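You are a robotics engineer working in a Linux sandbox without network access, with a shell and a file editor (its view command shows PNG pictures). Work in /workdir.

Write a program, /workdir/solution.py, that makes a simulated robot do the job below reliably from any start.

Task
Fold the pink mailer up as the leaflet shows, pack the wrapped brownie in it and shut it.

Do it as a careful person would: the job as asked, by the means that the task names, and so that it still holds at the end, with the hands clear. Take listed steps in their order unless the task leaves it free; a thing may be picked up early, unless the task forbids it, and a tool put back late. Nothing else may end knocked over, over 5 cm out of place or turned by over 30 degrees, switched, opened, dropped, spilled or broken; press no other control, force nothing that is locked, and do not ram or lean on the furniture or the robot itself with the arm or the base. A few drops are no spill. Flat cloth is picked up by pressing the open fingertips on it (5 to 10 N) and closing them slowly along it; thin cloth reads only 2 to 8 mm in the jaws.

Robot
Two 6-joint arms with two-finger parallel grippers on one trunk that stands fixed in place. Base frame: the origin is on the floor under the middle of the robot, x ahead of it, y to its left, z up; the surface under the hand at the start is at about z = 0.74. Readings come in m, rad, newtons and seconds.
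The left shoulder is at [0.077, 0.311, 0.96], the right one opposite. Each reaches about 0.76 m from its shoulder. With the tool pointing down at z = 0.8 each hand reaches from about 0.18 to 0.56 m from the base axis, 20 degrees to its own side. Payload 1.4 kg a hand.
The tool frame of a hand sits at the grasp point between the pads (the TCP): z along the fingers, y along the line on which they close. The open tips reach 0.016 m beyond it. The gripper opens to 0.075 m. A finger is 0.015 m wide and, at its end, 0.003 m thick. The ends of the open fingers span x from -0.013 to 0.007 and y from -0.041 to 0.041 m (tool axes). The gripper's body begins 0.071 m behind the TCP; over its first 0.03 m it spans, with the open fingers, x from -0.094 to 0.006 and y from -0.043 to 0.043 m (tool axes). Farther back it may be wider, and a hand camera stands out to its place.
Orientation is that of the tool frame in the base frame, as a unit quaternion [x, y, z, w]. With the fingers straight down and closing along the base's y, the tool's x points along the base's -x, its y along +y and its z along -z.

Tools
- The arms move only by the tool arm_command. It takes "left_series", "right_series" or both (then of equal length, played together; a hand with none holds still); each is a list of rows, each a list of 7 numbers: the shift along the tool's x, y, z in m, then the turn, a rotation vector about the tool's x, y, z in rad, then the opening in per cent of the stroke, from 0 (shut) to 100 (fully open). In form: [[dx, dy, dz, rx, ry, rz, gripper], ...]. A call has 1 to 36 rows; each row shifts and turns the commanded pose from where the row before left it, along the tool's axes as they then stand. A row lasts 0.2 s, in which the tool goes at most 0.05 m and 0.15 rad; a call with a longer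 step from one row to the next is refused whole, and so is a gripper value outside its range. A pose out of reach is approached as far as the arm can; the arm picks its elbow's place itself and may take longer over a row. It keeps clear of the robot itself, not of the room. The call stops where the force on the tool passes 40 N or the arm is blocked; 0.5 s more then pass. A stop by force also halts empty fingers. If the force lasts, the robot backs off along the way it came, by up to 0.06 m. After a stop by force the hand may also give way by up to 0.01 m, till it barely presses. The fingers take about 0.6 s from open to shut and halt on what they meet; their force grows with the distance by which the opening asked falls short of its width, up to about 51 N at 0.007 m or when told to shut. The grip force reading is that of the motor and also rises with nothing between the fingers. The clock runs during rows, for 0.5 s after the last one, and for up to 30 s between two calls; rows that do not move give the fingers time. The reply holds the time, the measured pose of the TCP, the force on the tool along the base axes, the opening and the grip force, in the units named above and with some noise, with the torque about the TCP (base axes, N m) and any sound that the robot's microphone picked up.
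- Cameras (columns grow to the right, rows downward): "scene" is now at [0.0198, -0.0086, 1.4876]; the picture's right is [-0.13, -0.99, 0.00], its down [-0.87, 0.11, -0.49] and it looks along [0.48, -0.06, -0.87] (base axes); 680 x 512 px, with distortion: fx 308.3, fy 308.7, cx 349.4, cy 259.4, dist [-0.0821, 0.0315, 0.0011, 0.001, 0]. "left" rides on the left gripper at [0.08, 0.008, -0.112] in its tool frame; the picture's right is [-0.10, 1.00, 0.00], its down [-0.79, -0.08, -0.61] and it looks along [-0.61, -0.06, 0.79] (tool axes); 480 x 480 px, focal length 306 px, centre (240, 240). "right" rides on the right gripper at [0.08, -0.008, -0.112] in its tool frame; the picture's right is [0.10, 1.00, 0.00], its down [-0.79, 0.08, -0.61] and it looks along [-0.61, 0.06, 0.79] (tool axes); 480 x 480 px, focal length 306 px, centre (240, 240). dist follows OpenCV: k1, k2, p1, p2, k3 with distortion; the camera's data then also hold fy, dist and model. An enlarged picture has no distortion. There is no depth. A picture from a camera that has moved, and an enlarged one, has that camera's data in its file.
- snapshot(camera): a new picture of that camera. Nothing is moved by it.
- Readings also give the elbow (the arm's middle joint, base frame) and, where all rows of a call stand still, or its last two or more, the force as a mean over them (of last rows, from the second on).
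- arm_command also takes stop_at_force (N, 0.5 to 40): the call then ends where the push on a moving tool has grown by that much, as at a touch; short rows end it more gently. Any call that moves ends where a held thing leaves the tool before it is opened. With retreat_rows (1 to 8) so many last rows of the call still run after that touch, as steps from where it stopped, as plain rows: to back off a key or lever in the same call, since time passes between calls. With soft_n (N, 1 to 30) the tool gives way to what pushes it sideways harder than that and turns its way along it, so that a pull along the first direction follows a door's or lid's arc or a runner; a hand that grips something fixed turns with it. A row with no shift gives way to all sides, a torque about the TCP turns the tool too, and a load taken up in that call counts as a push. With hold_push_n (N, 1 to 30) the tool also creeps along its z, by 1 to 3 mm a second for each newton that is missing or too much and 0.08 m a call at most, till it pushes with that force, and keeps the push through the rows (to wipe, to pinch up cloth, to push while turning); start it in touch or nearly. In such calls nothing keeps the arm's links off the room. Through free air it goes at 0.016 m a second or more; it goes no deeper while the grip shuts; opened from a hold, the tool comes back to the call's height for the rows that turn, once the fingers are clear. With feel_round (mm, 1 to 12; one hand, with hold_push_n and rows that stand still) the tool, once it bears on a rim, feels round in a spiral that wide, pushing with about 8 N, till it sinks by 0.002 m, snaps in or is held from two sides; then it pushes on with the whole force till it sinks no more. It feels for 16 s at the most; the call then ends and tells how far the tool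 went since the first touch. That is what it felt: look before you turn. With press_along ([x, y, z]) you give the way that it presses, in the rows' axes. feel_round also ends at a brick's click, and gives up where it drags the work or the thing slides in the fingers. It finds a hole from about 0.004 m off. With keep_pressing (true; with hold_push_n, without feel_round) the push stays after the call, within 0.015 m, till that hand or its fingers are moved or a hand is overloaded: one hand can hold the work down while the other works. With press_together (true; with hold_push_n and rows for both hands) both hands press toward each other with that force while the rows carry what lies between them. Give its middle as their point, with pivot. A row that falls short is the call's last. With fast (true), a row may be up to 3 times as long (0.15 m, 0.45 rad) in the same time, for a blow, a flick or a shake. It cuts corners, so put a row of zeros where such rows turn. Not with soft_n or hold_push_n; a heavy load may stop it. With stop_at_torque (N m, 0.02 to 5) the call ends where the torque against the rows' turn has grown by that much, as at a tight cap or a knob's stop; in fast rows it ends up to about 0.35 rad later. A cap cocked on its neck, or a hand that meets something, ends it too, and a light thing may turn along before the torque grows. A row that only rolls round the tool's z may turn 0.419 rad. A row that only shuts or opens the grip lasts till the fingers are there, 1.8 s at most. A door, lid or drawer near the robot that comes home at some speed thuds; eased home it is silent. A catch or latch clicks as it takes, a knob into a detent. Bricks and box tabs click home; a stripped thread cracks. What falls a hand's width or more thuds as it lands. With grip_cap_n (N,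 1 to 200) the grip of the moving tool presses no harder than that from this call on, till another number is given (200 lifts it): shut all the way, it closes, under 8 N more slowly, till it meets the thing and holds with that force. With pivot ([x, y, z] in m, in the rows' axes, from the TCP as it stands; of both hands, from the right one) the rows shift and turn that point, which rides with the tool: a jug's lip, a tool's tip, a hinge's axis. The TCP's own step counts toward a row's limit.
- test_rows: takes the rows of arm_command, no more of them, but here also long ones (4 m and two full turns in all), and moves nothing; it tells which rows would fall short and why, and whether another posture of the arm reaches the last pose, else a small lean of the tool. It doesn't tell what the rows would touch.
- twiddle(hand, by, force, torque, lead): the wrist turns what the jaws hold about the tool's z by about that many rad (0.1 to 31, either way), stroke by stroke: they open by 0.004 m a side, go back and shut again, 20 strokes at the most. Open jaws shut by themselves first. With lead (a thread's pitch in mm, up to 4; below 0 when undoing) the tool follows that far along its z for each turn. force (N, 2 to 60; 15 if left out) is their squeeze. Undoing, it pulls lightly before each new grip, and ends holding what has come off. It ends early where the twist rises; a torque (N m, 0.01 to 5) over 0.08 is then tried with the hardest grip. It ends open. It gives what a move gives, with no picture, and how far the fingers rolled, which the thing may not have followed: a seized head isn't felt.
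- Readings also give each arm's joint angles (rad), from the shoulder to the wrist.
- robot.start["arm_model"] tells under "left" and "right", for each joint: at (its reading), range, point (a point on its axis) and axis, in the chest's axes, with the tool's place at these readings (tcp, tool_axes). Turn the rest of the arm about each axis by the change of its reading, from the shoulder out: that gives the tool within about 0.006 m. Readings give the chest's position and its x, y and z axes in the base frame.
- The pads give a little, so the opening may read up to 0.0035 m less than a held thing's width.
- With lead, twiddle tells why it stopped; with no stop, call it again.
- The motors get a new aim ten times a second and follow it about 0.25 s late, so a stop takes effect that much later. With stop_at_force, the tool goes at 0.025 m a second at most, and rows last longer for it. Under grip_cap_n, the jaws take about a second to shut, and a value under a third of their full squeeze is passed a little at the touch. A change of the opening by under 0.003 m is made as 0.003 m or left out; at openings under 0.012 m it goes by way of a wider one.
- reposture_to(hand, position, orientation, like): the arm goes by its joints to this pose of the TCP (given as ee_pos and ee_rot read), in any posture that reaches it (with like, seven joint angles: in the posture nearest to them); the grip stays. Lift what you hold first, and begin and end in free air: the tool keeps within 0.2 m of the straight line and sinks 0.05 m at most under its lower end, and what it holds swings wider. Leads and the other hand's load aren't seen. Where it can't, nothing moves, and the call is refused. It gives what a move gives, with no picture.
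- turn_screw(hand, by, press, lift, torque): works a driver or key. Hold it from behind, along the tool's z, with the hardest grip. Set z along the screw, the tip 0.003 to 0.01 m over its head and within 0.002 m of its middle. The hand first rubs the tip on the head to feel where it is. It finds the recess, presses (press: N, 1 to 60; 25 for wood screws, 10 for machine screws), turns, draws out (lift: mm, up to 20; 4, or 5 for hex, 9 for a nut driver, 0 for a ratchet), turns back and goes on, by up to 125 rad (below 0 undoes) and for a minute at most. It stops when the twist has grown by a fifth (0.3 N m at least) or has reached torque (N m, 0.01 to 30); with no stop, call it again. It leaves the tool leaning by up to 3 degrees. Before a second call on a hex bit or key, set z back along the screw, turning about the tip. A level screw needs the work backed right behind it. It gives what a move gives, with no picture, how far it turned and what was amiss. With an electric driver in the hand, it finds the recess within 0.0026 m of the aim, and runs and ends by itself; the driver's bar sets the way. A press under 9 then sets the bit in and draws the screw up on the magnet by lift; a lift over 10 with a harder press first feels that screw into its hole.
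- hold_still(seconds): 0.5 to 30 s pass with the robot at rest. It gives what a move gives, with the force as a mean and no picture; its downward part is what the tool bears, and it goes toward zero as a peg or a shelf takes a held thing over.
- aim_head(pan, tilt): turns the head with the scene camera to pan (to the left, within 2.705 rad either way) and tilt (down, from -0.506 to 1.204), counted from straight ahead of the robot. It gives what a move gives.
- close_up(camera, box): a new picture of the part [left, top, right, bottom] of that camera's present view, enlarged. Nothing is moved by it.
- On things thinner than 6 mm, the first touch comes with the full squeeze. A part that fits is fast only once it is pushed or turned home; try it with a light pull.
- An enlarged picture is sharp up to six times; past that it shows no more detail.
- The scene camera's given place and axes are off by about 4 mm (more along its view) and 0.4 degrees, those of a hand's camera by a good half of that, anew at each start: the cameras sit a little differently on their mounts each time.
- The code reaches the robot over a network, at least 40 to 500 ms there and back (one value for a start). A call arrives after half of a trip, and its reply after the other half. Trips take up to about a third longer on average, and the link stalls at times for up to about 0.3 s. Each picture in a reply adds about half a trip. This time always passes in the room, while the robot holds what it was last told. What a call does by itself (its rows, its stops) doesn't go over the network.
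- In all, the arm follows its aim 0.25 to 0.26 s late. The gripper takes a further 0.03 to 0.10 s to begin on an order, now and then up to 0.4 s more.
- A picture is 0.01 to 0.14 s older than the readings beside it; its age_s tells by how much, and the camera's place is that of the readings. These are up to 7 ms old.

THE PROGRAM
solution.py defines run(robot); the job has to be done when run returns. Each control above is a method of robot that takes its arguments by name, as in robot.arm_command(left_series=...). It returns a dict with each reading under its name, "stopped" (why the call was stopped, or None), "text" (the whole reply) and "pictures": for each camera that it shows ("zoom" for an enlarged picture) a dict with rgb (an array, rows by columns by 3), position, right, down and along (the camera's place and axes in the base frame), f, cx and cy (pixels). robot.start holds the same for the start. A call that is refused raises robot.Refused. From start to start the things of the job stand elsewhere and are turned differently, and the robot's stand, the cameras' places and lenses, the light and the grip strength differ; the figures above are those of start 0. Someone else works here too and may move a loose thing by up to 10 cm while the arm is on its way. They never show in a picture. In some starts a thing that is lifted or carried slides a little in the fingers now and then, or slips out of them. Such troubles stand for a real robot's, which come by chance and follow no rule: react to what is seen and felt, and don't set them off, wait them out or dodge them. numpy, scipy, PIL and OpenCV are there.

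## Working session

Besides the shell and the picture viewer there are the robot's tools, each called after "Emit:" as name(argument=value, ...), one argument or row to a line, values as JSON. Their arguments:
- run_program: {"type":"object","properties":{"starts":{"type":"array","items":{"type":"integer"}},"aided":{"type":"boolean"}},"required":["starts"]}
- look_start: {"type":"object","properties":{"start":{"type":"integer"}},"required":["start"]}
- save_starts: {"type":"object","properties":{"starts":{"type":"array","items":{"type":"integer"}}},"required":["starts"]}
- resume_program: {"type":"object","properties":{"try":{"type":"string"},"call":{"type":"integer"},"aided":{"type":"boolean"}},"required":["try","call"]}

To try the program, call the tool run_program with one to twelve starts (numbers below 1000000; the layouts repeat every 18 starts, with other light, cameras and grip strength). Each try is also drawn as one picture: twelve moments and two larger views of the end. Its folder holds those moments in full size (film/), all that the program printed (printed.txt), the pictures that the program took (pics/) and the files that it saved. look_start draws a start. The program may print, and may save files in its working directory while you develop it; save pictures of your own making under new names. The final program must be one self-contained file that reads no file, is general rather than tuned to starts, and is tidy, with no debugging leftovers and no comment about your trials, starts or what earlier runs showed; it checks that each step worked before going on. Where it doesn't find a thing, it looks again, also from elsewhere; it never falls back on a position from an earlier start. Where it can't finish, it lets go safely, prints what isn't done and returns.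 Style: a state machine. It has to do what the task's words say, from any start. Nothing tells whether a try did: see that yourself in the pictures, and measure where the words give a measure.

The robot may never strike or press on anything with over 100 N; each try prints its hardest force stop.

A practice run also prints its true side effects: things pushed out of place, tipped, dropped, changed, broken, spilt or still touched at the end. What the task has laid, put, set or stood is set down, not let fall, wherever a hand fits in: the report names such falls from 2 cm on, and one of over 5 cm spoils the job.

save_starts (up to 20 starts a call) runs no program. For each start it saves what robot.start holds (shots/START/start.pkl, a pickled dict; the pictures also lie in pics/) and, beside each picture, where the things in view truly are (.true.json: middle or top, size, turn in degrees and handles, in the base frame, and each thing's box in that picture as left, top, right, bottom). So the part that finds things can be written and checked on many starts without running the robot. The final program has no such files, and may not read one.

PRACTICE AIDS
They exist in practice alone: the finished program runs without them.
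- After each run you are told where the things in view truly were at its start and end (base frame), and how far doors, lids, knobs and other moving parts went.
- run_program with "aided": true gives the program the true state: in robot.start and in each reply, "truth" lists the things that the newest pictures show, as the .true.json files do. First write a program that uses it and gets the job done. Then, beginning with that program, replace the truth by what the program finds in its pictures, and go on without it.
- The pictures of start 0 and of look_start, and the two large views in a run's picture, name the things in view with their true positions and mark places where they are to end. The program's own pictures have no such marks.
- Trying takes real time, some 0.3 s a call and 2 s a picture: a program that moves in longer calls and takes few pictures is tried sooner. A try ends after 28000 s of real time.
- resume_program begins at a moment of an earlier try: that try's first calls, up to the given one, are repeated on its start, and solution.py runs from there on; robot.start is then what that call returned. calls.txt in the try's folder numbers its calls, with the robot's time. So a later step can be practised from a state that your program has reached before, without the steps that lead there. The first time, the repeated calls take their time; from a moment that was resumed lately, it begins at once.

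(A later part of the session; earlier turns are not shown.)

```bash
cd /workdir && cat src/a_base.py src/b_arm.py
```

```text
import itertools
import re

import cv2
import numpy as np
from scipy.optimize import least_squares
from scipy.spatial.transform import Rotation

MM = 0.001
DEG = np.pi / 180
X, Y, Z = np.eye(3)


class Trouble(Exception):
    """A step cannot be finished."""


# ---------------------------------------------------------------- geometry

def unit(v):
    v = np.asarray(v, float)
    return v / np.linalg.norm(v)


def rot(v):
    return cv2.Rodrigues(np.asarray(v, float))[0]


def rotvec(R):
    return Rotation.from_matrix(R).as_rotvec()


def pose(p=(0, 0, 0), R=None):
    T = np.eye(4)
    T[:3, 3] = p
    if R is not None:
        T[:3, :3] = R
    return T


def pose6(x):
    return pose(x[:3], rot(x[3:]))


def inv(T):
    return pose(-T[:3, :3].T @ T[:3, 3], T[:3, :3].T)


def apply(T, p):
    return np.asarray(p, float) @ T[:3, :3].T + T[:3, 3]


def shifted(T, d):
    return pose(T[:3, 3] + d, T[:3, :3])


def turn_about(point, v):
    R = rot(v)
    return pose(point - R @ point, R)


def gap6(A, B):
    """Shift and turn that lead from pose A to pose B."""
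    return np.r_[B[:3, 3] - A[:3, 3], rotvec(B[:3, :3] @ A[:3, :3].T)]


def blend(A, B, t):
    d = gap6(A, B) * t
    return pose(A[:3, 3] + d[:3], rot(d[3:]) @ A[:3, :3])


def facing(z, x):
    """Rotation with the fingers along z and the camera's side towards x."""
    z = unit(z)
    x = unit(np.asarray(x, float) - z * np.dot(x, z))
    return np.c_[x, np.cross(z, x), z]


# -------------------------------------------------------------------- arms

JOINTS = [0, 1, 3, 4, 5, 6]
STIFFNESS = np.array([80, 80, 80, 10, 10, 10.0])      # N m / rad
DRAG = [[0.009, 0.006, 0.017, 0.017, 0.020, 0.016],   # rad that friction holds a joint back, moving up
        [0.004, 0.013, 0.019, 0.022, 0.019, 0.013]]   # and down
STROKE = 0.075
TIP = np.array([0.0, 0.0, 0.016])                     # middle of the fingers' ends, from the TCP
TIP_CORNER = np.array([0.0045, 0.0397, 0.0157])       # what the hand camera sees of an open finger's end
# Expected size of each calibration term: base, joint zeros, camera mount, gear play, sag.
CALIBRATION_SPREAD = np.r_[[0.01] * 3, [0.02] * 3, [0.06] * 6, [0.004] * 3, [0.01] * 3, [0.002] * 6, [0.1] * 6]


class Chain:
    """The arm's kinematics as the motors know them."""

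    def __init__(self, model, chest):
        self.at = np.array(model["at"])[JOINTS]
        self.low, self.high = np.array(model["range"])[JOINTS].T
        self.point = np.array(model["point"])[JOINTS] + chest
        self.axis = np.array([unit(model["axis"][j]) for j in JOINTS])
        axes = Rotation.from_matrix(np.array(model["tool_axes"]).T).as_matrix()
        self.tool = pose(np.array(model["tcp"]) + chest, axes)

    def forward(self, q):
        """Tool pose, joint axes and joint points."""
        R, t = np.eye(3), np.zeros(3)
        axes, points = np.empty((6, 3)), np.empty((6, 3))
        for j in range(6):
            axes[j], points[j] = R @ self.axis[j], R @ self.point[j] + t
            R = R @ rot(self.axis[j] * (q[j] - self.at[j]))
            t = points[j] - R @ self.point[j]
        return pose(t, R) @ self.tool, axes, points

    def jacobian(self, q, at=(0, 0, 0)):
        T, axes, points = self.forward(q)
        return np.vstack([np.cross(axes, apply(T, at) - points).T, axes.T])

    def weight_torque(self, q):
        T, axes, points = self.forward(q)
        moment = np.cross(apply(T, [-0.04, 0, -0.12]) - points, -8 * Z)
        moment[:3] += np.cross((points[2] + points[3]) / 2 - points[:3], -15 * Z)
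        moment[:2] += np.cross((points[2] - points[1]) / 2, -15 * Z)
        return (axes * moment).sum(1)


class Arm:
    """One arm: where its fingertips truly are, and what to command to get them somewhere."""

    def __init__(self, name, start):
        self.name = name
        self.side = 1 if name == "right" else -1
        self.chain = Chain(start["arm_model"][name], start["chest position"])
        self.aim = self.read_pose(start)
        self.mount = inv(self.aim) @ Picture(start["pictures"][name]).pose
        self.grip = 100.0
        self.way = np.zeros(6)                        # the way each joint last moved
        self.push = np.zeros(3)
        self.adrift = False
        self.drag = np.array(DRAG)
        self.terms = np.zeros(len(CALIBRATION_SPREAD))
        self.tip_from_camera = inv(self.mount) @ pose(TIP)
        self.update(start)
        self.goal = self.tip

    def read_pose(self, reply):
        return pose(reply[self.name + "_ee_pos"], Rotation.from_quat(reply[self.name + "_ee_rot"]).as_matrix())

    def refine(self, q, T, trust):
        """Joint angles near q that agree with the tool pose T."""
        weight = np.array([1, 1, 1, 0.15, 0.15, 0.15]) * trust
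        A = self.chain.jacobian(q) * weight[:, None]
        self.q = q + np.linalg.solve(A.T @ A + np.eye(6), A.T @ (gap6(self.chain.forward(q)[0], T) * weight))

    def learn(self):
        """After a move through free air, correct the friction of the joints that moved."""
        short = (self.planned - self.q) * self.way
        for j in np.nonzero((self.travel > 0.015) & (np.abs(short) < 0.02))[0]:
            self.drag[int(self.way[j] < 0), j] += 0.2 * (short[j] - 0.001)

    def update(self, reply):
        self.refine(np.array(reply[self.name + "_joint angles"])[JOINTS], self.read_pose(reply), 3)
        self.gap = reply[self.name + "_finger_gap"]
        self.force = np.array(reply[self.name + "_force"])

    def camera_at(self, q, way, terms=None):
        t = self.terms if terms is None else terms
        sag = t[24:30] * self.chain.weight_torque(q) / STIFFNESS
        T = self.chain.forward(q + t[6:12] + (t[18:24] - 0.0025) * way + sag)[0]
        base = shifted(turn_about(self.chain.point[0], t[3:6]), t[:3])
        return base @ T @ pose6(t[12:18]) @ self.mount

    def tip_at(self, q, way):
        return self.camera_at(q, way) @ self.tip_from_camera

    @property
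    def camera(self):
        return self.camera_at(self.q, self.way)

    @property
    def tip(self):
        return self.tip_at(self.q, self.way)

    def solve(self, T, q=None):
        """Joint readings that put the fingertips at T, or None if T is out of reach."""
        q = self.chain.at if q is None else q
        weight = np.array([1, 1, 1, 0.2, 0.2, 0.2])
        for _ in range(50):
            miss = gap6(self.tip_at(q, 0), T) * weight
            if np.abs(miss).max() < 5e-5:
                return q
            A = self.chain.jacobian(q, TIP) * weight[:, None]
            step = np.linalg.solve(A.T @ A + 1e-5 * np.eye(6), A.T @ miss)
            q = np.clip(q + step * min(1, 0.4 / np.abs(step).max()), self.chain.low + 0.06, self.chain.high - 0.06)
        return None

    def friction(self, q, way):
        """How far the command has to lead each joint to keep it moving that way."""
        lead = np.where(way > 0, self.drag[0], self.drag[1])
        lead[1] += 0.0023 * abs(self.chain.weight_torque(q)[1])
        return lead * way

    def plan(self, steps):
        """Motor aims and grips, row by row, for a list of Steps."""
        rows, way = [], self.way
        reached = turned = q = self.planned if self.push.any() else self.q
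        T, push = self.goal, self.push
        for step in steps:
            end = T if step.pose is None else step.pose
            grip = self.grip if step.grip is None else step.grip
            d = gap6(T, end)
            n = max(step.rows, int(np.ceil(max(np.linalg.norm(d[:3]), 0.17 * np.linalg.norm(d[3:])) / step.pace)))
            for k in range(1, n + 1):
                q = self.solve(blend(T, end, k / n), q)
                if q is None:
                    raise Trouble(f"the {self.name} hand cannot reach {np.round(end[:3, 3], 3)}")
                need = q - (self.terms[18:24] - 0.0025) * way - reached
                moving = np.abs(need) > 0.002
                new_way = np.where(moving, np.sign(need), way)
                if k == 1 and (new_way != way).any():
                    rows.append((self.motor_aim(reached, new_way, push), self.grip))
                turned, way = np.where(new_way != way, reached, turned), new_way
                reached = np.where(moving, q - (self.terms[18:24] - 0.0025) * way, reached)
                force = push + (step.push - push) * k / n
                rows.append((self.motor_aim(reached, way, force), self.grip + (grip - self.grip) * k / n))
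            T, push, self.grip = end, step.push, grip
        self.goal, self.push, self.way = T, push, way
        self.planned, self.travel = reached, np.abs(reached - turned)
        return rows

    def motor_aim(self, q, way, force):
        lean = self.chain.jacobian(q, TIP)[:3].T @ force / STIFFNESS
        return self.chain.forward(np.clip(q + self.friction(q, way) + lean, self.chain.low, self.chain.high))[0]

    def calibrate(self, views):
        """Fit the arm's errors to (joints, ways, true camera pose) triples."""
        weight = np.r_[[1 / 0.0006] * 3, [1 / 0.003] * 3]

        def misses(x):
            gaps = [gap6(self.camera_at(q, way, x * CALIBRATION_SPREAD), T) * weight for q, way, T in views]
            return np.r_[np.concatenate(gaps), x]

        fit = least_squares(misses, self.terms / CALIBRATION_SPREAD, loss="soft_l1", f_scale=2, max_nfev=15)
        self.terms = fit.x * CALIBRATION_SPREAD
        self.goal = self.tip
        return fit.fun[:6 * len(views)].reshape(-1, 6) / weight


class Step:
    """A straight piece of a hand's path: end pose, metres a row, opening, and force to bear on the work."""

    def __init__(self, pose=None, pace=0.02, grip=None, push=(0, 0, 0), rows=1):
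        self.pose, self.pace, self.grip, self.push, self.rows = pose, pace, grip, np.array(push, float), rows


class Hands:
    """Both arms behind the robot's arm_command."""

    def __init__(self, robot):
        self.robot = robot
        self.left, self.right = Arm("left", robot.start), Arm("right", robot.start)
        self.both = (self.left, self.right)
        self.reply = robot.start

    def take(self, reply):
        self.reply = reply
        for arm in self.both:
            arm.update(reply)

    def move(self, paths, **options):
        """Play {arm: [Step, ...]} together."""
        plans = {arm: arm.plan(steps) for arm, steps in paths.items()}
        count = max(map(len, plans.values()))
        todo = [{arm: rows[min(k, len(rows) - 1)] for arm, rows in plans.items()} for k in range(count)]
        while todo:
            series, source = {arm.name + "_series": [] for arm in todo[0]}, []
            for k, ends in enumerate(todo):
                gaps = [gap6(arm.aim, T) for arm, (T, _) in ends.items()]
                parts = 1 + int(max(max(np.linalg.norm(d[:3]) / 0.049, np.linalg.norm(d[3:]) / 0.148) for d in gaps))
                if len(source) + parts > 36:
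                    break
                source += [k] * parts
                for (arm, (T, grip)), left_over in itertools.product(ends.items(), range(parts, 0, -1)):
                    aim = blend(arm.aim, T, 1 / left_over)
                    step, arm.aim = inv(arm.aim) @ aim, aim
                    series[arm.name + "_series"].append(np.r_[step[:3, 3], rotvec(step[:3, :3]), np.clip(grip, 0, 100)].tolist())
            self.take(self.robot.arm_command(**series, **options))
            stop = self.reply["stopped"]
            if stop:
                holding = {arm: (arm.aim, arm.grip) for arm in self.both if arm not in plans and arm.push.any()}
                for arm in self.both:
                    arm.aim, arm.adrift = arm.read_pose(self.reply), True
                if "left the tool" not in stop:
                    raise Trouble("the arms were " + stop)
                row = source[int(re.search(r"row (\d+)", stop)[1]) - 1]
                todo = [{**ends, **holding} for ends in todo[min(row + 1, len(todo) - 1):]]
                continue
            if "out of reach" in self.reply["text"]:
                raise Trouble("a pose was out of reach")
            todo = todo[source[-1] + 1:]

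    def anchor(self, arm):
        """In free air, tell the arm its aim outright, which a stop may have shifted."""
        self.take(self.robot.reposture_to(hand=arm.name, position=arm.aim[:3, 3].tolist(), like=self.reply[arm.name + "_joint angles"],
                                          orientation=Rotation.from_matrix(arm.aim[:3, :3]).as_quat().tolist()))
        arm.adrift = False

    def glide(self, paths):
        """Move through free air, come to rest, and learn from where the arms end."""
        self.move({arm: steps + [Step(push=steps[-1].push, rows=2)] for arm, steps in paths.items()})
        for arm in paths:
            arm.learn()

    def place(self, paths, within=0.001):
        """Glide, then correct until the fingertips are where they should be."""
        self.glide(paths)
        for _ in range(3):
            off = [arm for arm in paths if np.linalg.norm(arm.tip[:3, 3] - arm.goal[:3, 3]) > within]
            if off:
                self.move({arm: [Step(rows=2)] for arm in off})
```

```bash
cd /workdir && cat src/c_see.py src/d_mailer.py
```

```text
# ---------------------------------------------------------------- pictures

TABLE_Z = 0.74


class Picture:
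    """A picture with its camera's lens and pose, and what its colours tell."""

    def __init__(self, data):
        self.rgb = np.ascontiguousarray(data["rgb"])
        axes = Rotation.from_matrix(np.c_[data["right"], data["down"], data["along"]]).as_matrix()
        self.pose = pose(data["position"], axes)
        self.f = np.array([data["f"], data.get("fy", data["f"])])
        self.centre = np.array([data["cx"], data["cy"]]) - 0.5
        self.dist = np.array(data["dist"]) if "dist" in data else None

        log = np.log(cv2.GaussianBlur(self.rgb.astype(np.float32), (0, 0), 0.9) + 12)
        level, red, blue = log.mean(2), log[..., 0] - log[..., 1], log[..., 2] - log[..., 1]
        grey = (red < 0.14) & (level >= np.percentile(level, 85) - 0.5)
        if grey.sum() > 500:
            red, blue = red - np.median(red[grey]), blue - np.median(blue[grey])
        self.level = level - np.median(level[grey] if grey.sum() > 500 else level)
        self.red, self.blue = red, blue
        self.card = np.clip(red / 0.27, 0, 1) * np.clip((blue + 0.1) / 0.06, 0, 1)
        self.brown = np.clip(red / 0.2, 0, 1) * np.clip((-blue - 0.03) / 0.08, 0, 1)
        dark = ((self.level < -0.42) & (self.card < 0.5)).astype(np.uint8)
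        self.free = 1 - cv2.dilate(cv2.erode(dark, np.ones((7, 7))), np.ones((13, 13)))   # not hidden by an arm

    def pixels(self, d):
        """Where points given in the camera's axes fall."""
        xy = d[..., :2] / np.maximum(d[..., 2:], 1e-3)
        if self.dist is not None:
            k1, k2, p1, p2, k3 = self.dist
            x, y = xy[..., 0], xy[..., 1]
            r = np.minimum(x * x + y * y, 3)
            g = 1 + r * (k1 + r * (k2 + r * k3))
            xy = np.stack([x * g + 2 * p1 * x * y + p2 * (r + 2 * x * x),
                           y * g + p1 * (r + 2 * y * y) + 2 * p2 * x * y], -1)
        return xy * self.f + self.centre

    def project(self, points):
        return self.pixels(apply(inv(self.pose), points))

    def rays(self, pixels):
        """Directions, in the camera's axes, of the pixels of a picture without distortion."""
        return np.c_[(pixels - self.centre) / self.f, np.ones(len(pixels))].astype(np.float32)


class Plan:
    """A square of a level plane as a picture shows it from above: columns along x, rows along y."""

    def __init__(self, picture, middle, half, scale, z=TABLE_Z):
        self.eye, self.scale, self.z = picture.pose[:3, 3], scale, z
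        self.corner = np.asarray(middle, float)[:2] - half
        self.size = 2 * int(half / scale) + 1
        gx, gy = np.meshgrid(*(self.corner[:, None] + scale * np.arange(self.size)))
        self.source = picture.project(np.stack([gx, gy, np.full(gx.shape, z)], -1)).astype(np.float32)

    def show(self, image):
        return cv2.remap(image, self.source, None, cv2.INTER_LINEAR)

    def cells(self, points):
        """Where the camera sees these points on the plane."""
        d = points - self.eye
        return (self.eye[:2] + d[..., :2] * (self.z - self.eye[2]) / d[..., 2:] - self.corner) / self.scale

    def paint(self, shapes, image=None):
        """Draw (corners in the room, value) pairs."""
        image = np.zeros((self.size, self.size), np.float32) if image is None else image
        for corners, value in shapes:
            cv2.fillPoly(image, [np.int32(self.cells(corners) * 16)], float(value), shift=4)
        return image

    def match(self, images, patterns):
        """How well, and by what shift, the painted patterns fit the images together."""
        x, y, w, h = cv2.boundingRect((np.abs(patterns).sum(0) > 0).astype(np.uint8))
        score = sum(cv2.matchTemplate(image, pattern[y:y + h, x:x + w], cv2.TM_CCORR) for image, pattern in zip(images, patterns))
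        _, value, _, at = cv2.minMaxLoc(score)
        return value, (np.array(at) - (x, y)) * self.scale


def contrast(inside, width):
    """Pattern that gives the mean inside a mask less the mean in a band around it."""
    around = cv2.dilate(inside, np.ones((2 * width + 1,) * 2)) - inside
    return inside / inside.sum() - around / around.sum()


def on_table(x):
    return pose([x[0], x[1], TABLE_Z], rot(Z * x[2]))


def finger_end(picture, near):
    """Pixel of the end of the dark finger that points up near the given pixel, or None."""
    x0, y0 = int(near[0]) - 22, int(near[1]) - 28
    level = picture.rgb[y0:y0 + 64, x0:x0 + 44].max(2).astype(np.float32)
    dark = np.percentile(level[-12:], 10)
    _, labels, stats, _ = cv2.connectedComponentsWithStats((level < dark + 30).astype(np.uint8))
    k = 1 + np.argmax(stats[1:, 4] * (stats[1:, 1] + stats[1:, 3] == len(level)))
    top = stats[k, 1]
    col = int(np.nonzero(labels[top] == k)[0].mean())
    if not (5 <= top < 56 and 8 <= col <= 35):
        return None
    patch = level[top - 4:top + 5, col - 7:col + 8]
    behind = np.median(patch[:2])
    if patch[:2].std() > 8 or behind < dark + 70:
        return None
    cover = np.clip((behind - patch) / (behind - dark), 0, 1)
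    cover[cover < 0.12] = 0
    middle = (cover[4:7] * np.arange(15)).sum() / cover[4:7].sum()
    return np.array([x0 + col - 7 + middle, y0 + top + 4.5 - cover[:, 5:10].sum(0).max()])


# -------------------------------------------------------------- the mailer
# Its frame: origin on the table under the middle of the floor, x to the right, y to the lid.

CARD = 0.003


def _panels():
    """name: (parent, point on the crease, axis that folds it up, outline), all in mm on the flat blank."""
    def whole(half):
        return half + [(-u, v) for u, v in half[::-1]]

    def flip(outline, su, sv):
        return [(su * u, sv * v) for u, v in outline][::su * sv]

    panels = {
        "floor": (None, (0, 0), X, whole([(85.2, -56.5), (88.3, -56.5), (88.3, 56.5), (85.2, 56.5)])),
        "front": ("floor", (0, -56.5), -X, whole([(3.7, -104.6), (7.4, -107.1), (10.4, -114.5), (85.2, -114.5), (85.2, -56.5)])),
        "back": ("floor", (0, 56.5), X, whole([(85.2, 56.5), (85.2, 114.5), (77.2, 114.5)])),
        "lid": ("back", (0, 114.5), X, whole([(77.2, 114.5), (77.2, 116.5), (77.2, 217.3), (77.2, 223.8), (72.2, 223.8)])),
        "tuck": ("lid", (0, 223.8), X, whole([(72.2, 223.8), (72.2, 256), (70.7, 263.6), (66.4, 270.1), (60, 274.5), (52, 276)])),
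    }
    ear = [(85.2, 59.6), (134, 59.6), (137.4, 63.2), (137.4, 96.4), (112.6, 110.4), (85.2, 112.5)]
    wing = [(77.2, 116.5), (84.6, 117.6), (92, 121.2), (98.6, 126.8), (112.6, 143), (126, 163.5), (126, 200.4), (77.2, 217.3)]
    outer = [(88.3, -56.5), (93, -57.8), (146.3, -57.8), (146.3, -53.6), (146.3, 53.6), (146.3, 57.8), (93, 57.8), (88.3, 56.5)]
    top = [(146.3, -53.6), (153, -53.4), (153, 53.4), (146.3, 53.6)]
    inner = [(153, -53.4), (209, -51.2), (209, -40), (212, -39), (212, -20), (209, -19),
             (209, 19), (212, 20), (212, 39), (209, 40), (209, 51.2), (153, 53.4)]
    for side, s in (("right", 1), ("left", -1)):
        panels[side + " front ear"] = ("front", (85.2 * s, 0), -Y * s, flip(ear, s, -1))
        panels[side + " back ear"] = ("back", (85.2 * s, 0), -Y * s, flip(ear, s, 1))
        panels[side + " wing"] = ("lid", (77 * s, 0), -Y * s, flip(wing, s, 1))
        panels[side + " outer"] = ("floor", (88.3 * s, 0), -Y * s, flip(outer, s, 1))
        panels[side + " top"] = (side + " outer", (146.3 * s, 0), -Y * s, flip(top, s, 1))
        panels[side + " inner"] = (side + " top", (153 * s, 0), -Y * s, flip(inner, s, 1))
    return panels


PANELS = _panels()
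NAMES = list(PANELS)
SLOTS = [[(a, c), (a, d), (b, d), (b, c)] for a, b in ((79.4, 83.8), (-83.8, -79.4)) for c, d in ((17.8, 41.6), (-41.6, -17.8))]


def fold(angles):
    """Each panel's move from the flat blank, in the mailer's frame, for {name: degrees}."""
    moves = {None: np.eye(4)}
    for name, (parent, (u, v), axis, _) in PANELS.items():
        moves[name] = moves[parent] @ turn_about(np.array([u * MM, v * MM, CARD / 2]), axis * angles.get(name, 0) * DEG)
    return moves


def panels_at(place, angles):
    """The moves of all panels as one array, for a mailer whose frame is at place."""
    moves = fold(angles)
    return place @ np.array([moves[name] for name in NAMES])


def outlines(place, angles):
    return [apply(T, np.c_[PANELS[name][3], np.full(len(PANELS[name][3]), 1.5)] * MM)
            for name, T in zip(NAMES, panels_at(place, angles))]


def _shapes():
    """A map of each panel at 0.25 mm (0 none, 1 near a crease, 2 near a cut), and points along its rim."""
    def draw(outline, holes, corner, size):
        mask = np.zeros(size[::-1], np.uint8)
        for corners, value in [(outline, 1)] + [(hole, 0) for hole in holes]:
            cv2.fillPoly(mask, [np.int32((np.array(corners) - corner) * 64)], value, shift=4)
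        return mask

    maps, rim = [], []
    for k, (name, (*_, outline)) in enumerate(PANELS.items()):
        holes = SLOTS if name == "floor" else []
        corner = np.min(outline, 0) - 2
        size = np.int32((np.max(outline, 0) + 2 - corner) * 4)
        joined = [n for n in NAMES if PANELS[n][0] == name or PANELS[name][0] == n]
        others = sum(draw(PANELS[n][3], [], corner, size) for n in joined)
        own = draw(outline, holes, corner, size)
        to_cut = cv2.distanceTransform(np.uint8(own + others > 0), cv2.DIST_L2, 3)
        to_rim = cv2.distanceTransform(own, cv2.DIST_L2, 3)
        maps.append((corner * MM, own * np.uint8(1 + (to_cut <= to_rim + 2))))
        for corners in map(np.array, [outline] + holes):
            for a, b in zip(corners, np.roll(corners, -1, 0)):
                count = int(np.linalg.norm(b - a) / 4)
                rim += [[k, *(a + t * (b - a)) * MM, w, *unit(b - a), 0]
                        for t in (np.arange(count) + 0.5) / max(count, 1) for w in (0, CARD)]
    rim = np.array(rim)
    return maps, rim[:, 0].astype(int), rim[:, 1:4], rim[:, 4:]


MAPS, RIM_PANEL, RIM, RIM_WAY = _shapes()


def cast(panels, rays, which=range(len(NAMES)), behind=None):
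    """Depth and colour (1 face, 0.25 cut edge, 0 none) that rays meet, for panels given in the camera's axes."""
    depth, colour = (np.full(len(rays), 9.0), np.zeros(len(rays))) if behind is None else map(np.copy, behind)
    for k in which:
        (corner, cells), T = MAPS[k], inv(panels[k]).astype(np.float32)
        eye, d = T[:3, 3], T[:3, :3] @ rays.T
        for n, w in enumerate(np.linspace(0, CARD, 3)[::-1 if eye[2] > 0 else 1]):
            t = np.float32(w - eye[2]) / (d[2] + 1e-9)
            col, row = (eye[:2, None] + t * d[:2] - corner[:, None]) * 4000 + 0.5
            near = np.nonzero((t > 0) & (t < depth) & (col >= 0) & (row >= 0) & (col < cells.shape[1]) & (row < cells.shape[0]))[0]
            kind = cells[row[near].astype(int), col[near].astype(int)]
            hit, kind = near[kind > 0], kind[kind > 0]
            depth[hit], colour[hit] = t[hit], np.where((kind == 2) & (n > 0), 0.25, 1)
    return depth, colour


def fit_edges(picture, layout, x, spread, reach, skip=()):
    """Fit x so that the card's edges fall on the picture's; layout(x) gives the panels in the camera's axes.

    Returns x, the count of edge points that were met, and the count of those in view.
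    """
    start, x, prior = np.array(x, float), np.array(x, float), np.asarray(spread, float) ** -2.0

    def project(panels, k, points):
        return picture.pixels(np.einsum("nij,nj->ni", panels[k, :3, :3], points) + panels[k, :3, 3])

    for far in reach:
        panels = layout(x)
        at = project(panels, RIM_PANEL, RIM)
        along = project(panels, RIM_PANEL, RIM + 1e-4 * RIM_WAY) - at
        across = along[:, ::-1] * [1, -1] / (np.linalg.norm(along, axis=1)[:, None] + 1e-12)
        fall = cast(panels, picture.rays(at - 1.2 * across))[1] - cast(panels, picture.rays(at + 1.2 * across))[1]
        inside = ((at > 4) & (at < np.array(picture.card.shape[::-1]) - 5)).all(1)
        use = np.nonzero((np.abs(fall) > 0.5) & inside & ~np.isin(RIM_PANEL, skip))[0]
        if len(use) < 20:
            return x, 0, len(use)
        at, out = at[use], across[use] * np.sign(fall[use])[:, None]
        t = np.arange(-far - 2, far + 2.1, 0.5)
        line = (at[:, None] + t[:, None] * out[:, None]).astype(np.float32)
        profile = cv2.remap(picture.card, line, None, cv2.INTER_LINEAR, borderMode=cv2.BORDER_REPLICATE)
        free = cv2.remap(picture.free, line, None, cv2.INTER_NEAREST)[:, 2:-2]
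        drop = (profile[:, :-4] - profile[:, 4:]) * free
        k = np.clip((drop * np.exp(-0.5 * (t[2:-2] / far) ** 2)).argmax(1), 1, drop.shape[1] - 2)
        a, b, c = (drop[np.arange(len(use)), k + j] for j in (-1, 0, 1))
        offset = t[k + 2] + 0.5 * np.clip(0.5 * (a - c) / np.minimum(a - 2 * b + c, -1e-6), -1, 1)
        in_view = free[:, free.shape[1] // 2] > 0
        seen = in_view & (b > 0.18)
        J = np.stack([((project(layout(x + e), RIM_PANEL[use], RIM[use]) - at) * out).sum(1) / 1e-5 for e in 1e-5 * np.eye(len(x))], 1)
        step = np.zeros(len(x))
        for n in range(8):
            w = seen / (1 + ((offset - J @ step) * (1 + 0.5 * n) / (far + 3)) ** 2) ** 2 / far
            step = np.linalg.solve((J.T * w) @ J + np.diag(prior), (J.T * w) @ offset + prior * (start - x))
        x += step
    return x, int((seen & (np.abs(offset - J @ step) < 1.6)).sum()), int(in_view.sum())


def carried(name):
    """Numbers of a panel and of all that hang on it."""
    return [NAMES.index(name)] + [k for n in NAMES if PANELS[n][0] == name for k in carried(n)]


class Mailer:
    """Where the mailer lies (x, y, turn) and how far each crease is folded (degrees)."""

    def __init__(self, x, angles=None):
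        self.x = np.array(x, float)
        self.angles = {**dict.fromkeys(NAMES[1:], 0.0), **(angles or {})}
        self.met, self.wrong = 0, 1

    @property
    def frame(self):
        return on_table(self.x)

    def __getitem__(self, name):
        return self.angles[name]

    def search(self, picture, turns):
        """Find it anywhere on the table, at one of these turns."""
        plan = Plan(picture, (0.42, 0.05), 0.75, 0.005)
        card, best = plan.show(picture.card), (-1, None)
        for turn in turns:
            inside = plan.paint((corners, 1) for corners in outlines(on_table([*self.x[:2], turn]), self.angles))
            value, shift = plan.match([card], [contrast(inside, 4)])
            if value > best[0]:
                best = value, np.r_[self.x[:2] + shift, turn]
        self.x = best[1]

    def fit(self, picture, unknown, reach=(24, 16, 10)):
        """Fit it to an enlarged picture; unknown gives the range in which to look for some of the creases."""
        camera = inv(picture.pose)
        rows, cols = np.nonzero(picture.free[::3, ::3])
        rays, card = picture.rays(np.c_[cols, rows] * 3.0), picture.card[rows * 3, cols * 3]

        def refine(names, reach, skip=()):
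            def layout(x):
                return panels_at(camera @ on_table(x), {**self.angles, **dict(zip(names, x[3:]))})

            x, met, in_view = fit_edges(picture, layout, np.r_[self.x, [self[n] for n in names]],
                                        [0.02, 0.02, 0.1] + [3] * len(names), reach, skip)
            self.x, self.met = x[:3], met / max(in_view, 60)
            self.angles.update(zip(names, x[3:]))

        unsure = [k for name in unknown for k in carried(name)]
        refine([], reach, unsure)
        for name, (low, high) in unknown.items():
            moving = carried(name)
            still = cast(panels_at(camera @ self.frame, self.angles), rays, set(range(len(NAMES))) - set(moving))
            tries = np.arange(low, high + 1, 2.5 if len(moving) < 4 else 1.5)
            wrong = [((cast(panels_at(camera @ self.frame, {**self.angles, name: t}), rays, moving, still)[1] - card) ** 2).sum()
                     for t in tries]
            self.angles[name] = float(tries[np.argmin(wrong + 0.2 * np.abs(tries - self[name]))])
        refine([n for n in self.angles if n in unknown or abs(self[n]) > 0.5 or n == "lid"], (8, 5, 3, 3))
        colour = cast(panels_at(camera @ self.frame, self.angles), rays)[1]
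        self.wrong = ((colour == 1) & (card < 0.3)).sum() / max((colour == 1).sum(), 1)
```

```bash
cd /workdir && cat dev/exp_base.py
```

```text
DOWN=facing(-Z,-X)
def lean(out=0,fwd=0,spin=0,side=1):
    """tool leaning: body toward own side by out, toward robot by fwd; spin turns camera toward own side"""
    return rot(X*side*out*DEG)@rot(-Y*fwd*DEG)@rot(Z*side*spin*DEG)@DOWN
class Exp:
    def __init__(s,robot):
        s.robot=Spy(robot);s.hands=Hands(s.robot);s.left,s.right=s.hands.both;s.k=0
    def park(s,*arms):
        s.hands.move({a:[Step(shifted(a.goal,Z*max(0,.9-a.goal[2,3])),.03),Step(pose([.27,-.33*a.side,.93],DOWN),.04)] for a in arms})
    def look(s,cam):
        p=Picture(s.robot.snapshot(camera=cam)['pictures'][cam])
        if cam!='scene':a=getattr(s,cam);a.refine(a.q,p.pose@inv(a.mount),30);p.pose=a.camera
        return p
    def shot(s,name,half=.2,at=(0,0,.04)):
        P=s.scene;c=P.project(apply(s.box,at));w=half*P.f[0]/np.linalg.norm(s.box[:3,3]-P.pose[:3,3])
        r=s.robot.close_up(camera='scene',box=[float(c[0]-w),float(c[1]-.75*w),float(c[0]+w),float(c[1]+.75*w)])
        s.k+=1;im=r['pictures']['zoom']['rgb'][...,::-1].copy();cv2.putText(im,name,(5,25),0,.8,(0,255,0),2);cv2.imwrite('s%03d.png'%s.k,im)
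    def find(s):
        s.park(s.left,s.right);p=s.look('scene');x,sc=find_blank(p)
        x,n,nv=fit_rim(p,lambda x:inv(on_table(x))@p.pose,x,[.02,.02,.1],reach=(8,5,3,3));s.box=on_table(x);print('blank',x*[1000,1000,1/DEG],'%.2f'%sc,n,nv);p.rgb=None;s.scene_d=p.__dict__
    @property
    def scene(s):
        p=Picture.__new__(Picture);p.__dict__.update(s.scene_d);return p
    def calibrate(s,at=None,arms=None):
        for a in arms or (s.right,s.left):
            views=[];ends=[[],[]];sd=a.side
            for u,v,h,o,f,sp in[(70,-20,150,10,10,0),(60,20,90,0,0,70),(30,-60,80,10,-15,10),(90,30,70,45,0,0),(40,-70,110,35,35,-20),(-10,0,90,25,0,90),(110,-60,70,50,-10,40),(20,40,100,15,30,30),(0,-50,70,5,0,0),(120,0,90,20,0,-40)]:
                T=(s.box if at is None else at)@pose(np.array([u*sd,v,h])*MM,lean(o,f,sp,sd).T.T);T[:3,:3]=lean(o,f,sp,sd)
                if a.solve(T) is None:print('unreach',u,v);continue
                s.hands.glide({a:[Step(T,.025,100),Step()]});p=s.look(a.name);C=inv(s.box)@p.pose
                place=lambda x:pose(C[:3,3]+x[:3],rot(x[3:])@C[:3,:3])
                x,n,nv=fit_rim(p,place,np.zeros(6),[.01]*3+[.1]*3,hand_mask())
                if n>60 and n>.7*nv:views.append((a.q,a.way,s.box@place(x)));res=a.calibrate(views)
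                for e,sg in zip(ends,(-1,1)):
                    c=finger_end(p,p.project(TIP_CORNER*[1,sg,1],a.mount))
                    if c is not None:e.append(c)
            cs=np.array([np.median(e,0) for e in ends]);r=least_squares(lambda x:(p.project(TIP_CORNER*[[1,-1,1],[1,1,1]]+x,a.mount)-cs).ravel(),np.zeros(3))
            a.tip_from_camera=inv(a.mount)@pose(TIP+r.x);a.goal=a.tip
            print('res',res.std(0)*1000,'tips',[len(e) for e in ends],r.x*1000,'tool',a.terms[12:18]*1000,'off',a.terms[6:12]*1000,'base',a.terms[:6]*1000)
            s.park(a)
    def B(s,u,v,w,R): return s.box@pose(np.array([u,v,w])*MM,rot(Z*np.pi/2)@R)
    def say(s,tag,*arms,box=False):
        print(tag,s.robot.n,*['%s %s miss %s F %s g%.1f'%(a.name[0],apply(inv(s.box),a.tip[:3,3])*1000,s.box[:3,:3].T@(a.tip[:3,3]-a.goal[:3,3])*1000,a.force,a.gap*1000) for a in arms],s.robot.ang().split('|')[1] if not box else s.robot.ang())
    def hold(s,a,u,v,R,g=0,F=10):
        s.hands.move({a:[Step(s.B(u,v,110,R),.03,g)]});s.hands.place({a:[Step(s.B(u,v,12,R),.015)]});s.hands.move({a:[Step(s.B(u,v,2,R),.004),Step(push=-F*Z,rows=2)]})
    def F(s,a,u,v,w,R,g=100,which=None):
        """pose with the lower finger's end at u,v,w"""
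        k=-a.side if which is None else which
        return s.B(u,v,w,R)@pose([0,-k*g*.000375,0])
    def sayf(s,tag,a,which=None,box=False):
        k=-a.side if which is None else which
        p=apply(inv(s.box)@a.tip,[0,k*a.gap/2,0])*1000;m=s.box[:3,:3].T@(a.tip[:3,3]-a.goal[:3,3])*1000
        print(tag,s.robot.n,p,'miss',m,'g%.1f'%(a.gap*1000),s.robot.ang().split('|')[1] if not box else s.robot.ang())
    def at(s,a,p,o,gap=0,x=0):
        """pose with the outer finger's end at box point p (given for the right side)"""
        return s.box@pose(np.array([p[0]*a.side,p[1],p[2]])*MM,rot(Z*np.pi/2)@lean(*o,a.side))@pose([-x*MM,a.side*gap*MM/2,0])
    def vec(s,a,f): return s.box[:3,:3]@(np.array(f,float)*[a.side,1,1])
    def press(s,a,p,o,F=15,g=0,up=80):
        H=s.hands;p=np.array([*p,3.]);H.move({a:[Step(s.at(a,p+Z*up,o),.03,g)]});H.glide({a:[Step(s.at(a,p+Z*8,o),.015)]});H.move({a:[Step(s.at(a,p,o),.004),Step(push=-F*Z,rows=2)]})
    def lift(s,a,d=(0,0,80)):
        s.hands.move({a:[Step(rows=1),Step(shifted(a.goal,s.vec(a,d)*MM),.02)]})
    def sync(s):
        b=s.robot.truth['box'];T=pose([b['centre'][0],b['centre'][1],TABLE_Z],rot(Z*b['yaw']*DEG))
        if not hasattr(s,'off'):s.off=s.box@inv(pose([.341,.004,TABLE_Z],rot(Z*-85*DEG)))
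        s.box=s.off@T
    def A(s,n): return s.robot.truth[n]['now']
def on(name,p,angles): return apply(fold(angles)[name],np.array(p)*MM)*1000
def way(name,d,angles): return fold(angles)[name][:3,:3]@np.array(d,float)
I=np.interp
def scoop(s,a,name,u,v,F=6,Ft=1.1,top=30):
    H=s.hands;o=(10,0,0);n=a.name+' '+name
    H.move({a:[Step(s.at(a,(u+7,v,50),o,75),.03,100)]});H.place({a:[Step(s.at(a,(u+6,v,7),o,75),.012)]})
    H.move({a:[Step(s.at(a,(u+6,v,0),o,75),.003,push=-2*Z,rows=3),Step(s.at(a,(u-2,v,0),o,75),.003,push=s.vec(a,(-2,0,-2))),Step(s.at(a,(u,v,0.5),o,75),.003,push=s.vec(a,(-F,0,-1.5)),rows=3)]});s.sayf('in',a)
    def sc(t):
        an={'right '+name:t};return Step(s.at(a,on('right '+name,(u,v,.5),an),o,75),.01,push=s.vec(a,way('right '+name,(-F*I(t,[15,40],[1,.6]),0,Ft*min(1,t/10)),an)))
    H.move({a:[sc(t) for t in np.linspace(0,top,7)[1:]]});s.sayf('up',a)
    H.move({a:[Step(rows=2),Step(shifted(a.goal,s.vec(a,(15,0,10))*MM),.01)]})
    return s.A(n)
def pinch_front(s,a,u=40,t0=90):
    H=s.hands;o=(38,0,90);v0=-56.5-(t0<80)*12
    H.move({a:[Step(s.at(a,(u+50,v0,95),o),.025,100)]});H.glide({a:[Step(s.at(a,(u,v0,30),o),.015)]})
    H.move({a:[Step(s.at(a,(u,-56.5,30),o),.004,8,rows=6)]});H.place({a:[Step()]});H.move({a:[Step(grip=0,rows=3),Step(push=-6*Z,rows=2)]})
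def unpinch(s,a,u=40):
    s.hands.move({a:[Step(grip=40,rows=3),Step(s.at(a,(u+55,-60,105),(38,0,90)),.02)]})
def ear(s,a,which,walls,top=165):
    H=s.hands;sv=1 if which=='back' else -1;n='right %s ear'%which
    def st(e,F=1.1,off=-4):
        an={**walls,n:e};o=(I(e,[90,135],[45,15]),I(e,[90,135],[30,45]),I(e,[90,135],[0,30])) if sv>0 else (I(e,[130,165],[60,65]),3,0)
        return Step(s.at(a,on(n,(123,sv*78,off),an),o),.012,0,push=s.vec(a,way(n,(0,0,F),an)))
    e0=s.A(a.name+' %s ear'%which);k=st(e0-22,0);far=shifted(k.pose,s.vec(a,(50,0,25))*MM)
    H.move({a:[Step(shifted(far,s.vec(a,(20,-40*(sv>0),15))*MM),.025,0),Step(far,.02)]});H.glide({a:[k]})
    for T in(np.linspace(e0-22,90,9)[1:],np.linspace(90,top,7)[1:]):
        H.move({a:[st(e,off=I(e,[90,165],[-4,-1])) for e in T]});s.say(which,a)
    s.shot(which)
    H.move({a:[st(e,max(0,e-90)/70) for e in np.linspace(top,70,7)[1:]]});H.move({a:[Step(shifted(a.goal,s.vec(a,(70,0,30))*MM),.02)]});s.say('out',box=True)
def drag(s,x,y=0,yaw=-90,F=14,o=(45,5,0)):
    H=s.hands
    H.move({a:[Step(s.at(a,(175,-10,50),o),.03,0)] for a in H.both});H.glide({a:[Step(s.at(a,(142,-10,11),o),.015)] for a in H.both})
    H.move({a:[Step(s.at(a,(140,-10,3),o),.004),Step(push=-F*Z,rows=2)] for a in H.both})
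    M=on_table([x,y,yaw*DEG]);P={}
    for a in H.both:
        T=M@inv(s.box)@a.goal;f=-F*Z+.38*F*unit(T[:3,3]-a.goal[:3,3]);P[a]=[Step(push=f,rows=2),Step(T,.008,push=f),Step(push=-F*Z,rows=2)]
    H.move(P);H.move({a:[Step(rows=2),Step(shifted(a.goal,s.vec(a,(.03,0,.05))),.02)] for a in H.both});s.sync();s.say('drag',box=True)
def side_step(s,a,t,f,F=1):
    top=I(f,[0,26,113,159,180],[0,13,99,99,70]);an={'right outer':t,'right top':top,'right inner':f-top}
    C=on('right inner',(I(f,[30,90],[185,199]),-5,-1.5),an);O=np.array([90.5,-5,37])
    g=np.linalg.norm(C-O);l=min(60,np.degrees(np.arctan2(C[2]-O[2],O[0]-C[0])))
    if f<60:l=I(t,[0,45],[57,60]);g=I(t+f,[40,110],[0,58])
    if l<-4:l=-4;g=90.5+(60-C[2])*.07-C[0]
    C[2]=max(C[2],4);Fn=F*I(f,[10,25,90,150,165],[1.2,3,2.2,2.2,0])
    return Step(s.at(a,C,(l,I(t,[0,60],[0,30]),0),-g),.008,g/.75,push=s.vec(a,Fn*way('right inner',(0,0,1),an)*[I(f,[90,115],[1,0]),1,1]-Z*I(f,[105,120,150,162],[0,3,3,0])))
def side(s,a,b):
    H=s.hands;o=(57,0,0)
    H.move({a:[Step(s.at(a,(235,-25,40),o),.025,0)]})
    T0=b.goal;ax=s.box[:3,1]*-a.side
    H.glide({b:[Step(rows=2),Step(shifted(turn_about(apply(s.box,[-.088*a.side,0,0]),ax*7*DEG)@T0,.003*Z),.004,rows=4)],a:[Step(s.at(a,(228,-35,4),o),.01)]});s.say('tilt',box=True)
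    H.move({a:[Step(s.at(a,(185,-25,4),o),.008)]})
    H.move({b:[Step(T0,.004,rows=4),Step(push=-5*Z,rows=2)]});s.say('down',box=True);s.sync()
    for P in([(t,8*min(1,t/15)) for t in range(0,91,10)]+[(90,f) for f in range(20,91,10)],[(90,f) for f in range(100,151,10)],[(90,f) for f in (156,162,168,174,180,180,180)]):
        H.move({a:[side_step(s,a,*p) for p in P]});s.sayf('roll',a)
def pinch_ears(s,a):
    H=s.hands;t0=s.A('back');n='right back ear'
    def st(t,**k): return Step(s.at(a,on(n,(119,86,1.5),{'back':t,n:90}),(0,45-(92-t)*.7,0)),.006,**k)
    k=st(t0);H.move({a:[Step(k.pose@pose([0,0,-.06]),.025,50)]});H.glide({a:[Step(k.pose,.015)]})
    H.move({a:[Step(grip=0,rows=6)]},grip_cap_n=4);s.say('ear',a)
    H.move({a:[st(t,push=s.vec(a,(0,-.5,-1))) for t in np.linspace(t0,94,5)[1:]]});s.say('set',a)
    o=(0,42,0)
    H.move({a:[Step(grip=25,rows=4),Step(s.at(a,(85.2,15,19),o),.008),Step(rows=2),Step(grip=0,rows=6)]});s.say('both',a)
    H.move({a:[Step(shifted(a.tip,-.003*Z),.004,push=-3*Z,rows=3)]});s.say('drag',a)
    H.move({a:[Step(rows=3)]},grip_cap_n=200);s.say('firm',a);s.shot('ears')
def clear_wing(s,a):
    H=s.hands;o=(35,35,0)
    H.move({a:[Step(s.at(a,(130,0,130),o),.025,0),Step(s.at(a,(116,40,122),o),.02),Step(s.at(a,(114,88,120),o),.008,push=s.vec(a,(0,2,0)))]});s.say('wing',a)
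    H.move({a:[Step(s.at(a,(130,30,122),o),.015),Step(s.at(a,(190,0,90),o),.025)]});s.say('wing',a)
def lock(s,a):
    H=s.hands
    H.move({a:[Step(grip=0,rows=6)]},grip_cap_n=200);s.sayf('pinch',a)
    H.move({a:[Step(grip=26,rows=5),Step(a.tip@pose([0,0,-.075]))]});s.sync()
    o=(25,15,60)
    H.move({a:[Step(s.at(a,(83,0,85),o),grip=0,rows=4)]});H.place({a:[Step(s.at(a,(83,0,68),o),.01)]})
    H.move({a:[Step(s.at(a,(83,0,62),o),.003),Step(push=-9*Z,rows=4)]});s.say('press',a);s.lift(a,(10,0,40))
def pinch_side(s,a):
    H=s.hands;k=s.at(a,(85,5,22),(0,38,0))
    H.move({a:[Step(k@pose([0,0,-.08]),.025,40)]});H.glide({a:[Step(k,.015)]});H.move({a:[Step(grip=0,rows=4),Step(push=-5*Z,rows=2)]},grip_cap_n=200)
def let_go(s,a,g=35):
    s.hands.move({a:[Step(a.tip,rows=2),Step(grip=g,rows=4),Step(a.tip@pose([0,0,-.09]))]})
BOXED={'front':89,'back':90,**{s+' '+n:v for s in('left','right') for n,v in(('front ear',90),('back ear',90),('outer',90),('top',81),('inner',99))}}
def pack(s):
    H=s.hands;a=s.right;b=s.robot.truth['brownie'];B=s.off@pose([*b['centre'][:2],TABLE_Z],rot(Z*(b['yaw']%180)*DEG)@DOWN)
    o=(28,0,90);k=shifted(B@pose([.008,0,0],rot(-Y*28*DEG)),.010*Z);e=s.at(a,(8,-3,13),o);print((inv(k)@s.at(a,(0,0,0),o))[:3,:3])
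    H.move({a:[Step(s.at(a,(230,-10,110),o),.025,100),Step(k@pose([0,0,-.06]),.025)]});H.glide({a:[Step(k,.015)]});H.move({a:[Step(grip=50,rows=8)]},grip_cap_n=4);print('gap',a.gap)
    H.move({a:[Step(shifted(k,.02*Z-.02*Y),.012),Step(s.at(a,(215,-10,40),o),.02),Step(s.at(a,(170,-10,88),o),.02),Step(shifted(e,s.vec(a,(0,-5,75))*MM),.02)]});H.glide({a:[Step(shifted(e,.004*Z),.01)]})
    H.move({a:[Step(e,.003,rows=2),Step(grip=79,rows=5),Step(shifted(e,s.vec(a,(0,-4,70))*MM),.015),Step(s.at(a,(150,-30,110),(20,10,90)),.025)]});print(s.robot.truth['brownie'])
WO=(60,0,90)
def pinch_lid(s,a):
    H=s.hands
    H.move({a:[Step(s.at(a,(170,0,140),(45,0,90)),.025,50),Step(s.at(a,(150,56.5,135),WO),.025)]});H.glide({a:[Step(s.at(a,(50,56.5,115),WO),.015)]});H.move({a:[Step(grip=0,rows=5)]},grip_cap_n=200)
def wing(s,a):
    H=s.hands
    def st(t,F=2.1):
        an={'back':90,'right wing':t};p=on('right wing',(77+I(t,[0,90,150],[39,39,33]),170,0),an);p[1]+=I(t,[0,70,110],[4,2.5,0]);g=max(I(t,[110,140],[70,58.5])-p[1],4)
        return Step(s.at(a,p,(I(t,[60,150],[60,77]),0,90),-g),.008,g/.75,push=s.vec(a,F*min(1,max(t,0)/12)*way('right wing',(0,0,1),an)*[I(t,[140,165],[1,0]),I(t,[110,135],[1,0]),1]))
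    k=st(-12);H.move({a:[Step(s.at(a,(150,60,135),WO),.02,10),Step(s.at(a,(145,72,130),WO),.02)]});H.glide({a:[k]})
    for T in(np.linspace(0,90,10),np.linspace(100,165,8)):H.move({a:[st(t) for t in T]})
    H.move({a:[Step(grip=0,rows=6)]},grip_cap_n=20);s.say('squeezed',a,box=True);s.shot('wing')
def unwing(s,a):
    H=s.hands
    H.move({a:[Step(s.at(a,(46,60,114),(75,0,90),66),.008,88),Step(s.at(a,(100,62,122),(68,0,90),66),.012),Step(s.at(a,(150,50,140),WO,66),.02)]},grip_cap_n=200);s.say('unwing',box=True)
def vee(s,a,phi,tau,fwd,u=-15,S=35,c=3,Fn=3.5,Ft=0,g=None,out=42):
    """near finger on the tuck, far finger c off the lid"""
    an={'back':90,'lid':phi,'tuck':tau};o=(out,fwd,90)
    p=on('tuck',(u,223.8+S,-I(tau,[0,60,90,110],[7,4.5,4,3])),an);n=way('lid',(0,0,-1),an)
    y=-(rot(Z*np.pi/2)@lean(*o,1))[:,1]
    if g is None:g=(n@(on('lid',(0,200,0),an)-p)+c)/(n@y)
    return Step(s.at(a,p,o,-g),.008,g/.75,push=s.vec(a,way('tuck',(0,Ft,Fn),an)))
def on_lid(s,a,phi,fwd,g,u=-15,S=30,F=2,out=42):
    an={'back':90,'lid':phi}
    return Step(s.at(a,on('lid',(u,223.8-S,-3.5),an),(out,fwd,90),g),.006,g/.75,push=s.vec(a,way('lid',(0,0,F),an)))
def backstop(s,a,u=10):
    H=s.hands;o=(55,-2,0)
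    H.move({a:[Step(s.at(a,(150,85,100),(55,0,45)),.02,0),Step(s.at(a,(110,90,40),o),.02),Step(s.at(a,(u,76,12),o),.02)]})
    H.place({a:[Step(s.at(a,(u,64.5,6),o),.006)]});H.move({a:[Step(s.at(a,(u,64.5,2),o),.003,push=-10*Z,rows=3)]})
def stiff(a,n):
    J=a.chain.jacobian(a.q,TIP)[:3].T@n;return 1/(J*J/STIFFNESS).sum()
def sweep(s,a,step,groups,F,Fmax,lag=2.5,tag='sweep',more=lambda v,F:{}):
    """step(v,F) bears on the card with F; F follows what the card needs"""
    H=s.hands
    for G in groups:
        H.move({a:[step(v,F) for v in G],**more(G[-1],F)})
        for k in range(4):
            n=unit(step(G[-1],F+1).push-step(G[-1],F).push);m=(a.goal[:3,3]-a.tip[:3,3])@n
            s.say('%s %.0f F%.1f m%.1f'%(tag,G[-1],F,m*1000),a)
            F=float(np.clip(F+.7*stiff(a,n)*m,.5,Fmax))
            if m<lag*MM or F>=Fmax and k:break
            H.move({a:[step(G[-1],F)]*2})
    return F
def press_strip(s,a,u=83,v=0):
    H=s.hands;o=(0,35,0)
    H.move({a:[Step(s.at(a,(u,v-20,85),o),grip=0,rows=4)]});H.place({a:[Step(s.at(a,(u,v,70),o),.01)]})
    H.move({a:[Step(s.at(a,(u,v,64),o),.003),Step(push=-9*Z,rows=4)]});s.say('press',a);s.lift(a,(20,-20,30))
def pack(s):
    H=s.hands;a=s.right;b=s.robot.truth['brownie'];B=s.off@pose([*b['centre'][:2],TABLE_Z],rot(Z*(b['yaw']%180)*DEG)@DOWN)
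    o=(12,18,90);k=shifted(B@pose([.004,0,0],rot(-Y*12*DEG)),.011*Z);e=s.at(a,(4,14,22),o)
    H.move({a:[Step(s.at(a,(230,-10,110),o),.025,100),Step(k@pose([0,0,-.06]),.025)]});H.glide({a:[Step(k,.015)]});H.move({a:[Step(grip=50,rows=8)]},grip_cap_n=4);print('gap',a.gap)
    H.move({a:[Step(shifted(k,.02*Z-.02*Y),.012),Step(s.at(a,(215,-20,50),o),.02),Step(s.at(a,(170,-15,95),o),.02),Step(shifted(e,s.vec(a,(0,-22,70))*MM),.02)]});H.place({a:[Step(shifted(e,s.vec(a,(0,-1,4))*MM),.01)]});s.say('low',a,box=True);s.shot('low')
    H.move({a:[Step(e,.003,rows=2),Step(grip=79,rows=5),Step(shifted(e,s.vec(a,(0,-22,70))*MM),.015),Step(s.at(a,(150,-30,110),(20,10,90)),.025)]});print(apply(inv(s.box)@s.off,s.robot.truth['brownie']['centre'])*1000)
def fold_tuck(s,a,b):
    H=s.hands
    k=vee(s,a,0,-15,2,Fn=0,g=30)
    H.move({a:[Step(s.at(a,(150,60,190),(50,3,90)),.025,40),Step(shifted(k.pose,s.vec(a,(120,0,-10))*MM),.02)]});H.glide({a:[k]})
    st=lambda t,F:vee(s,a,0,t,I(t,[0,112],[0,-6]),Fn=F*np.clip(t/12,0,1),g=None if t>85 else I(t,[0,85],[30,40]))
    return sweep(s,a,st,[(0,8,16,24),(32,40,48),(56,64,72),(80,88,96),(104,112)],4,10,tag='tuck',more=lambda t,F:{b:[Step(push=s.vec(b,(0,3*max(0,np.cos(t*DEG)),0)),rows=3)]})
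def seat(s,a,cap,w=30):
    H=s.hands;o=(0,38,0);k=s.at(a,(85,5,w),o)
    H.move({a:[Step(k@pose([0,0,-.06]),.025,40)]});H.place({a:[Step(k,.015)]});H.move({a:[Step(grip=0,rows=6)]},grip_cap_n=cap);s.say('light',a)
    H.move({a:[Step(s.at(a,(85,5,w-10),o),.003,push=-1.5*cap*Z,rows=5),Step(push=-1.5*cap*Z,rows=2)]});s.say('drag',a)
    H.move({a:[Step(a.tip,rows=2),Step(grip=26,rows=4),Step(a.tip@pose([0,0,-.06]))]},grip_cap_n=200);s.say('open')
def close(s,a,b):
    H=s.hands
    H.move({b:[Step(s.at(b,(46,60,114),(75,0,90),66),.008,88),Step(s.at(b,(100,62,122),(68,0,90),66),.012),Step(s.at(b,(150,62,125),WO,66),.02)]},grip_cap_n=200);s.say('unwing',box=True);s.sync()
    backstop(s,b);s.say('stop',b,box=True);s.shot('stop');s.sync();save(s,'stop')
    for P in(np.linspace(5,30,6),np.linspace(35,55,5),(60,65,70)):
        H.move({a:[vee(s,a,p,114,I(p,[0,70],[-6,35]),Ft=1.3,c=I(p,[40,70],[3,0])) for p in P]});s.say('swing',a,box=True)
    s.shot('in')
    if s.A('lid')<55:return
    H.move({a:[on_lid(s,a,72,20,48),on_lid(s,a,75,5,60)]});s.say('over',a,box=True);s.shot('over')
    H.move({a:[on_lid(s,a,90,5,60,F=4),on_lid(s,a,90,5,60,F=10),Step(push=-10*Z,rows=3)]});s.say('shut',a,box=True);s.shot('shut')
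    s.lift(a,(30,0,70));s.say('free',box=True);s.lift(b,(80,30,40));s.say('free',box=True);s.shot('end')
def swing(s,a):
    H=s.hands
    F=sweep(s,a,lambda p,F:vee(s,a,p,114,I(p,[0,70],[-6,35]),Fn=4.5,Ft=F,c=I(p,[40,70],[3,0])),[(5,10,15),(20,25,30),(35,40,45),(50,55),(60,65),(68,71)],3,8,tag='swing')
    s.shot('in')
    if s.A('lid')<62:return
    H.move({a:[on_lid(s,a,73,20,48,F=F),on_lid(s,a,76,5,60,F=F)]});s.say('over',a,box=True);s.shot('over')
    H.move({a:[on_lid(s,a,90,5,60,F=6),on_lid(s,a,90,5,60,F=12),Step(push=-12*Z,rows=3)]});s.say('shut',a,box=True);s.shot('shut')
    s.lift(a,(30,0,70));s.say('free',box=True);s.lift(s.left,(80,30,40));s.say('free',box=True);s.shot('end')
```

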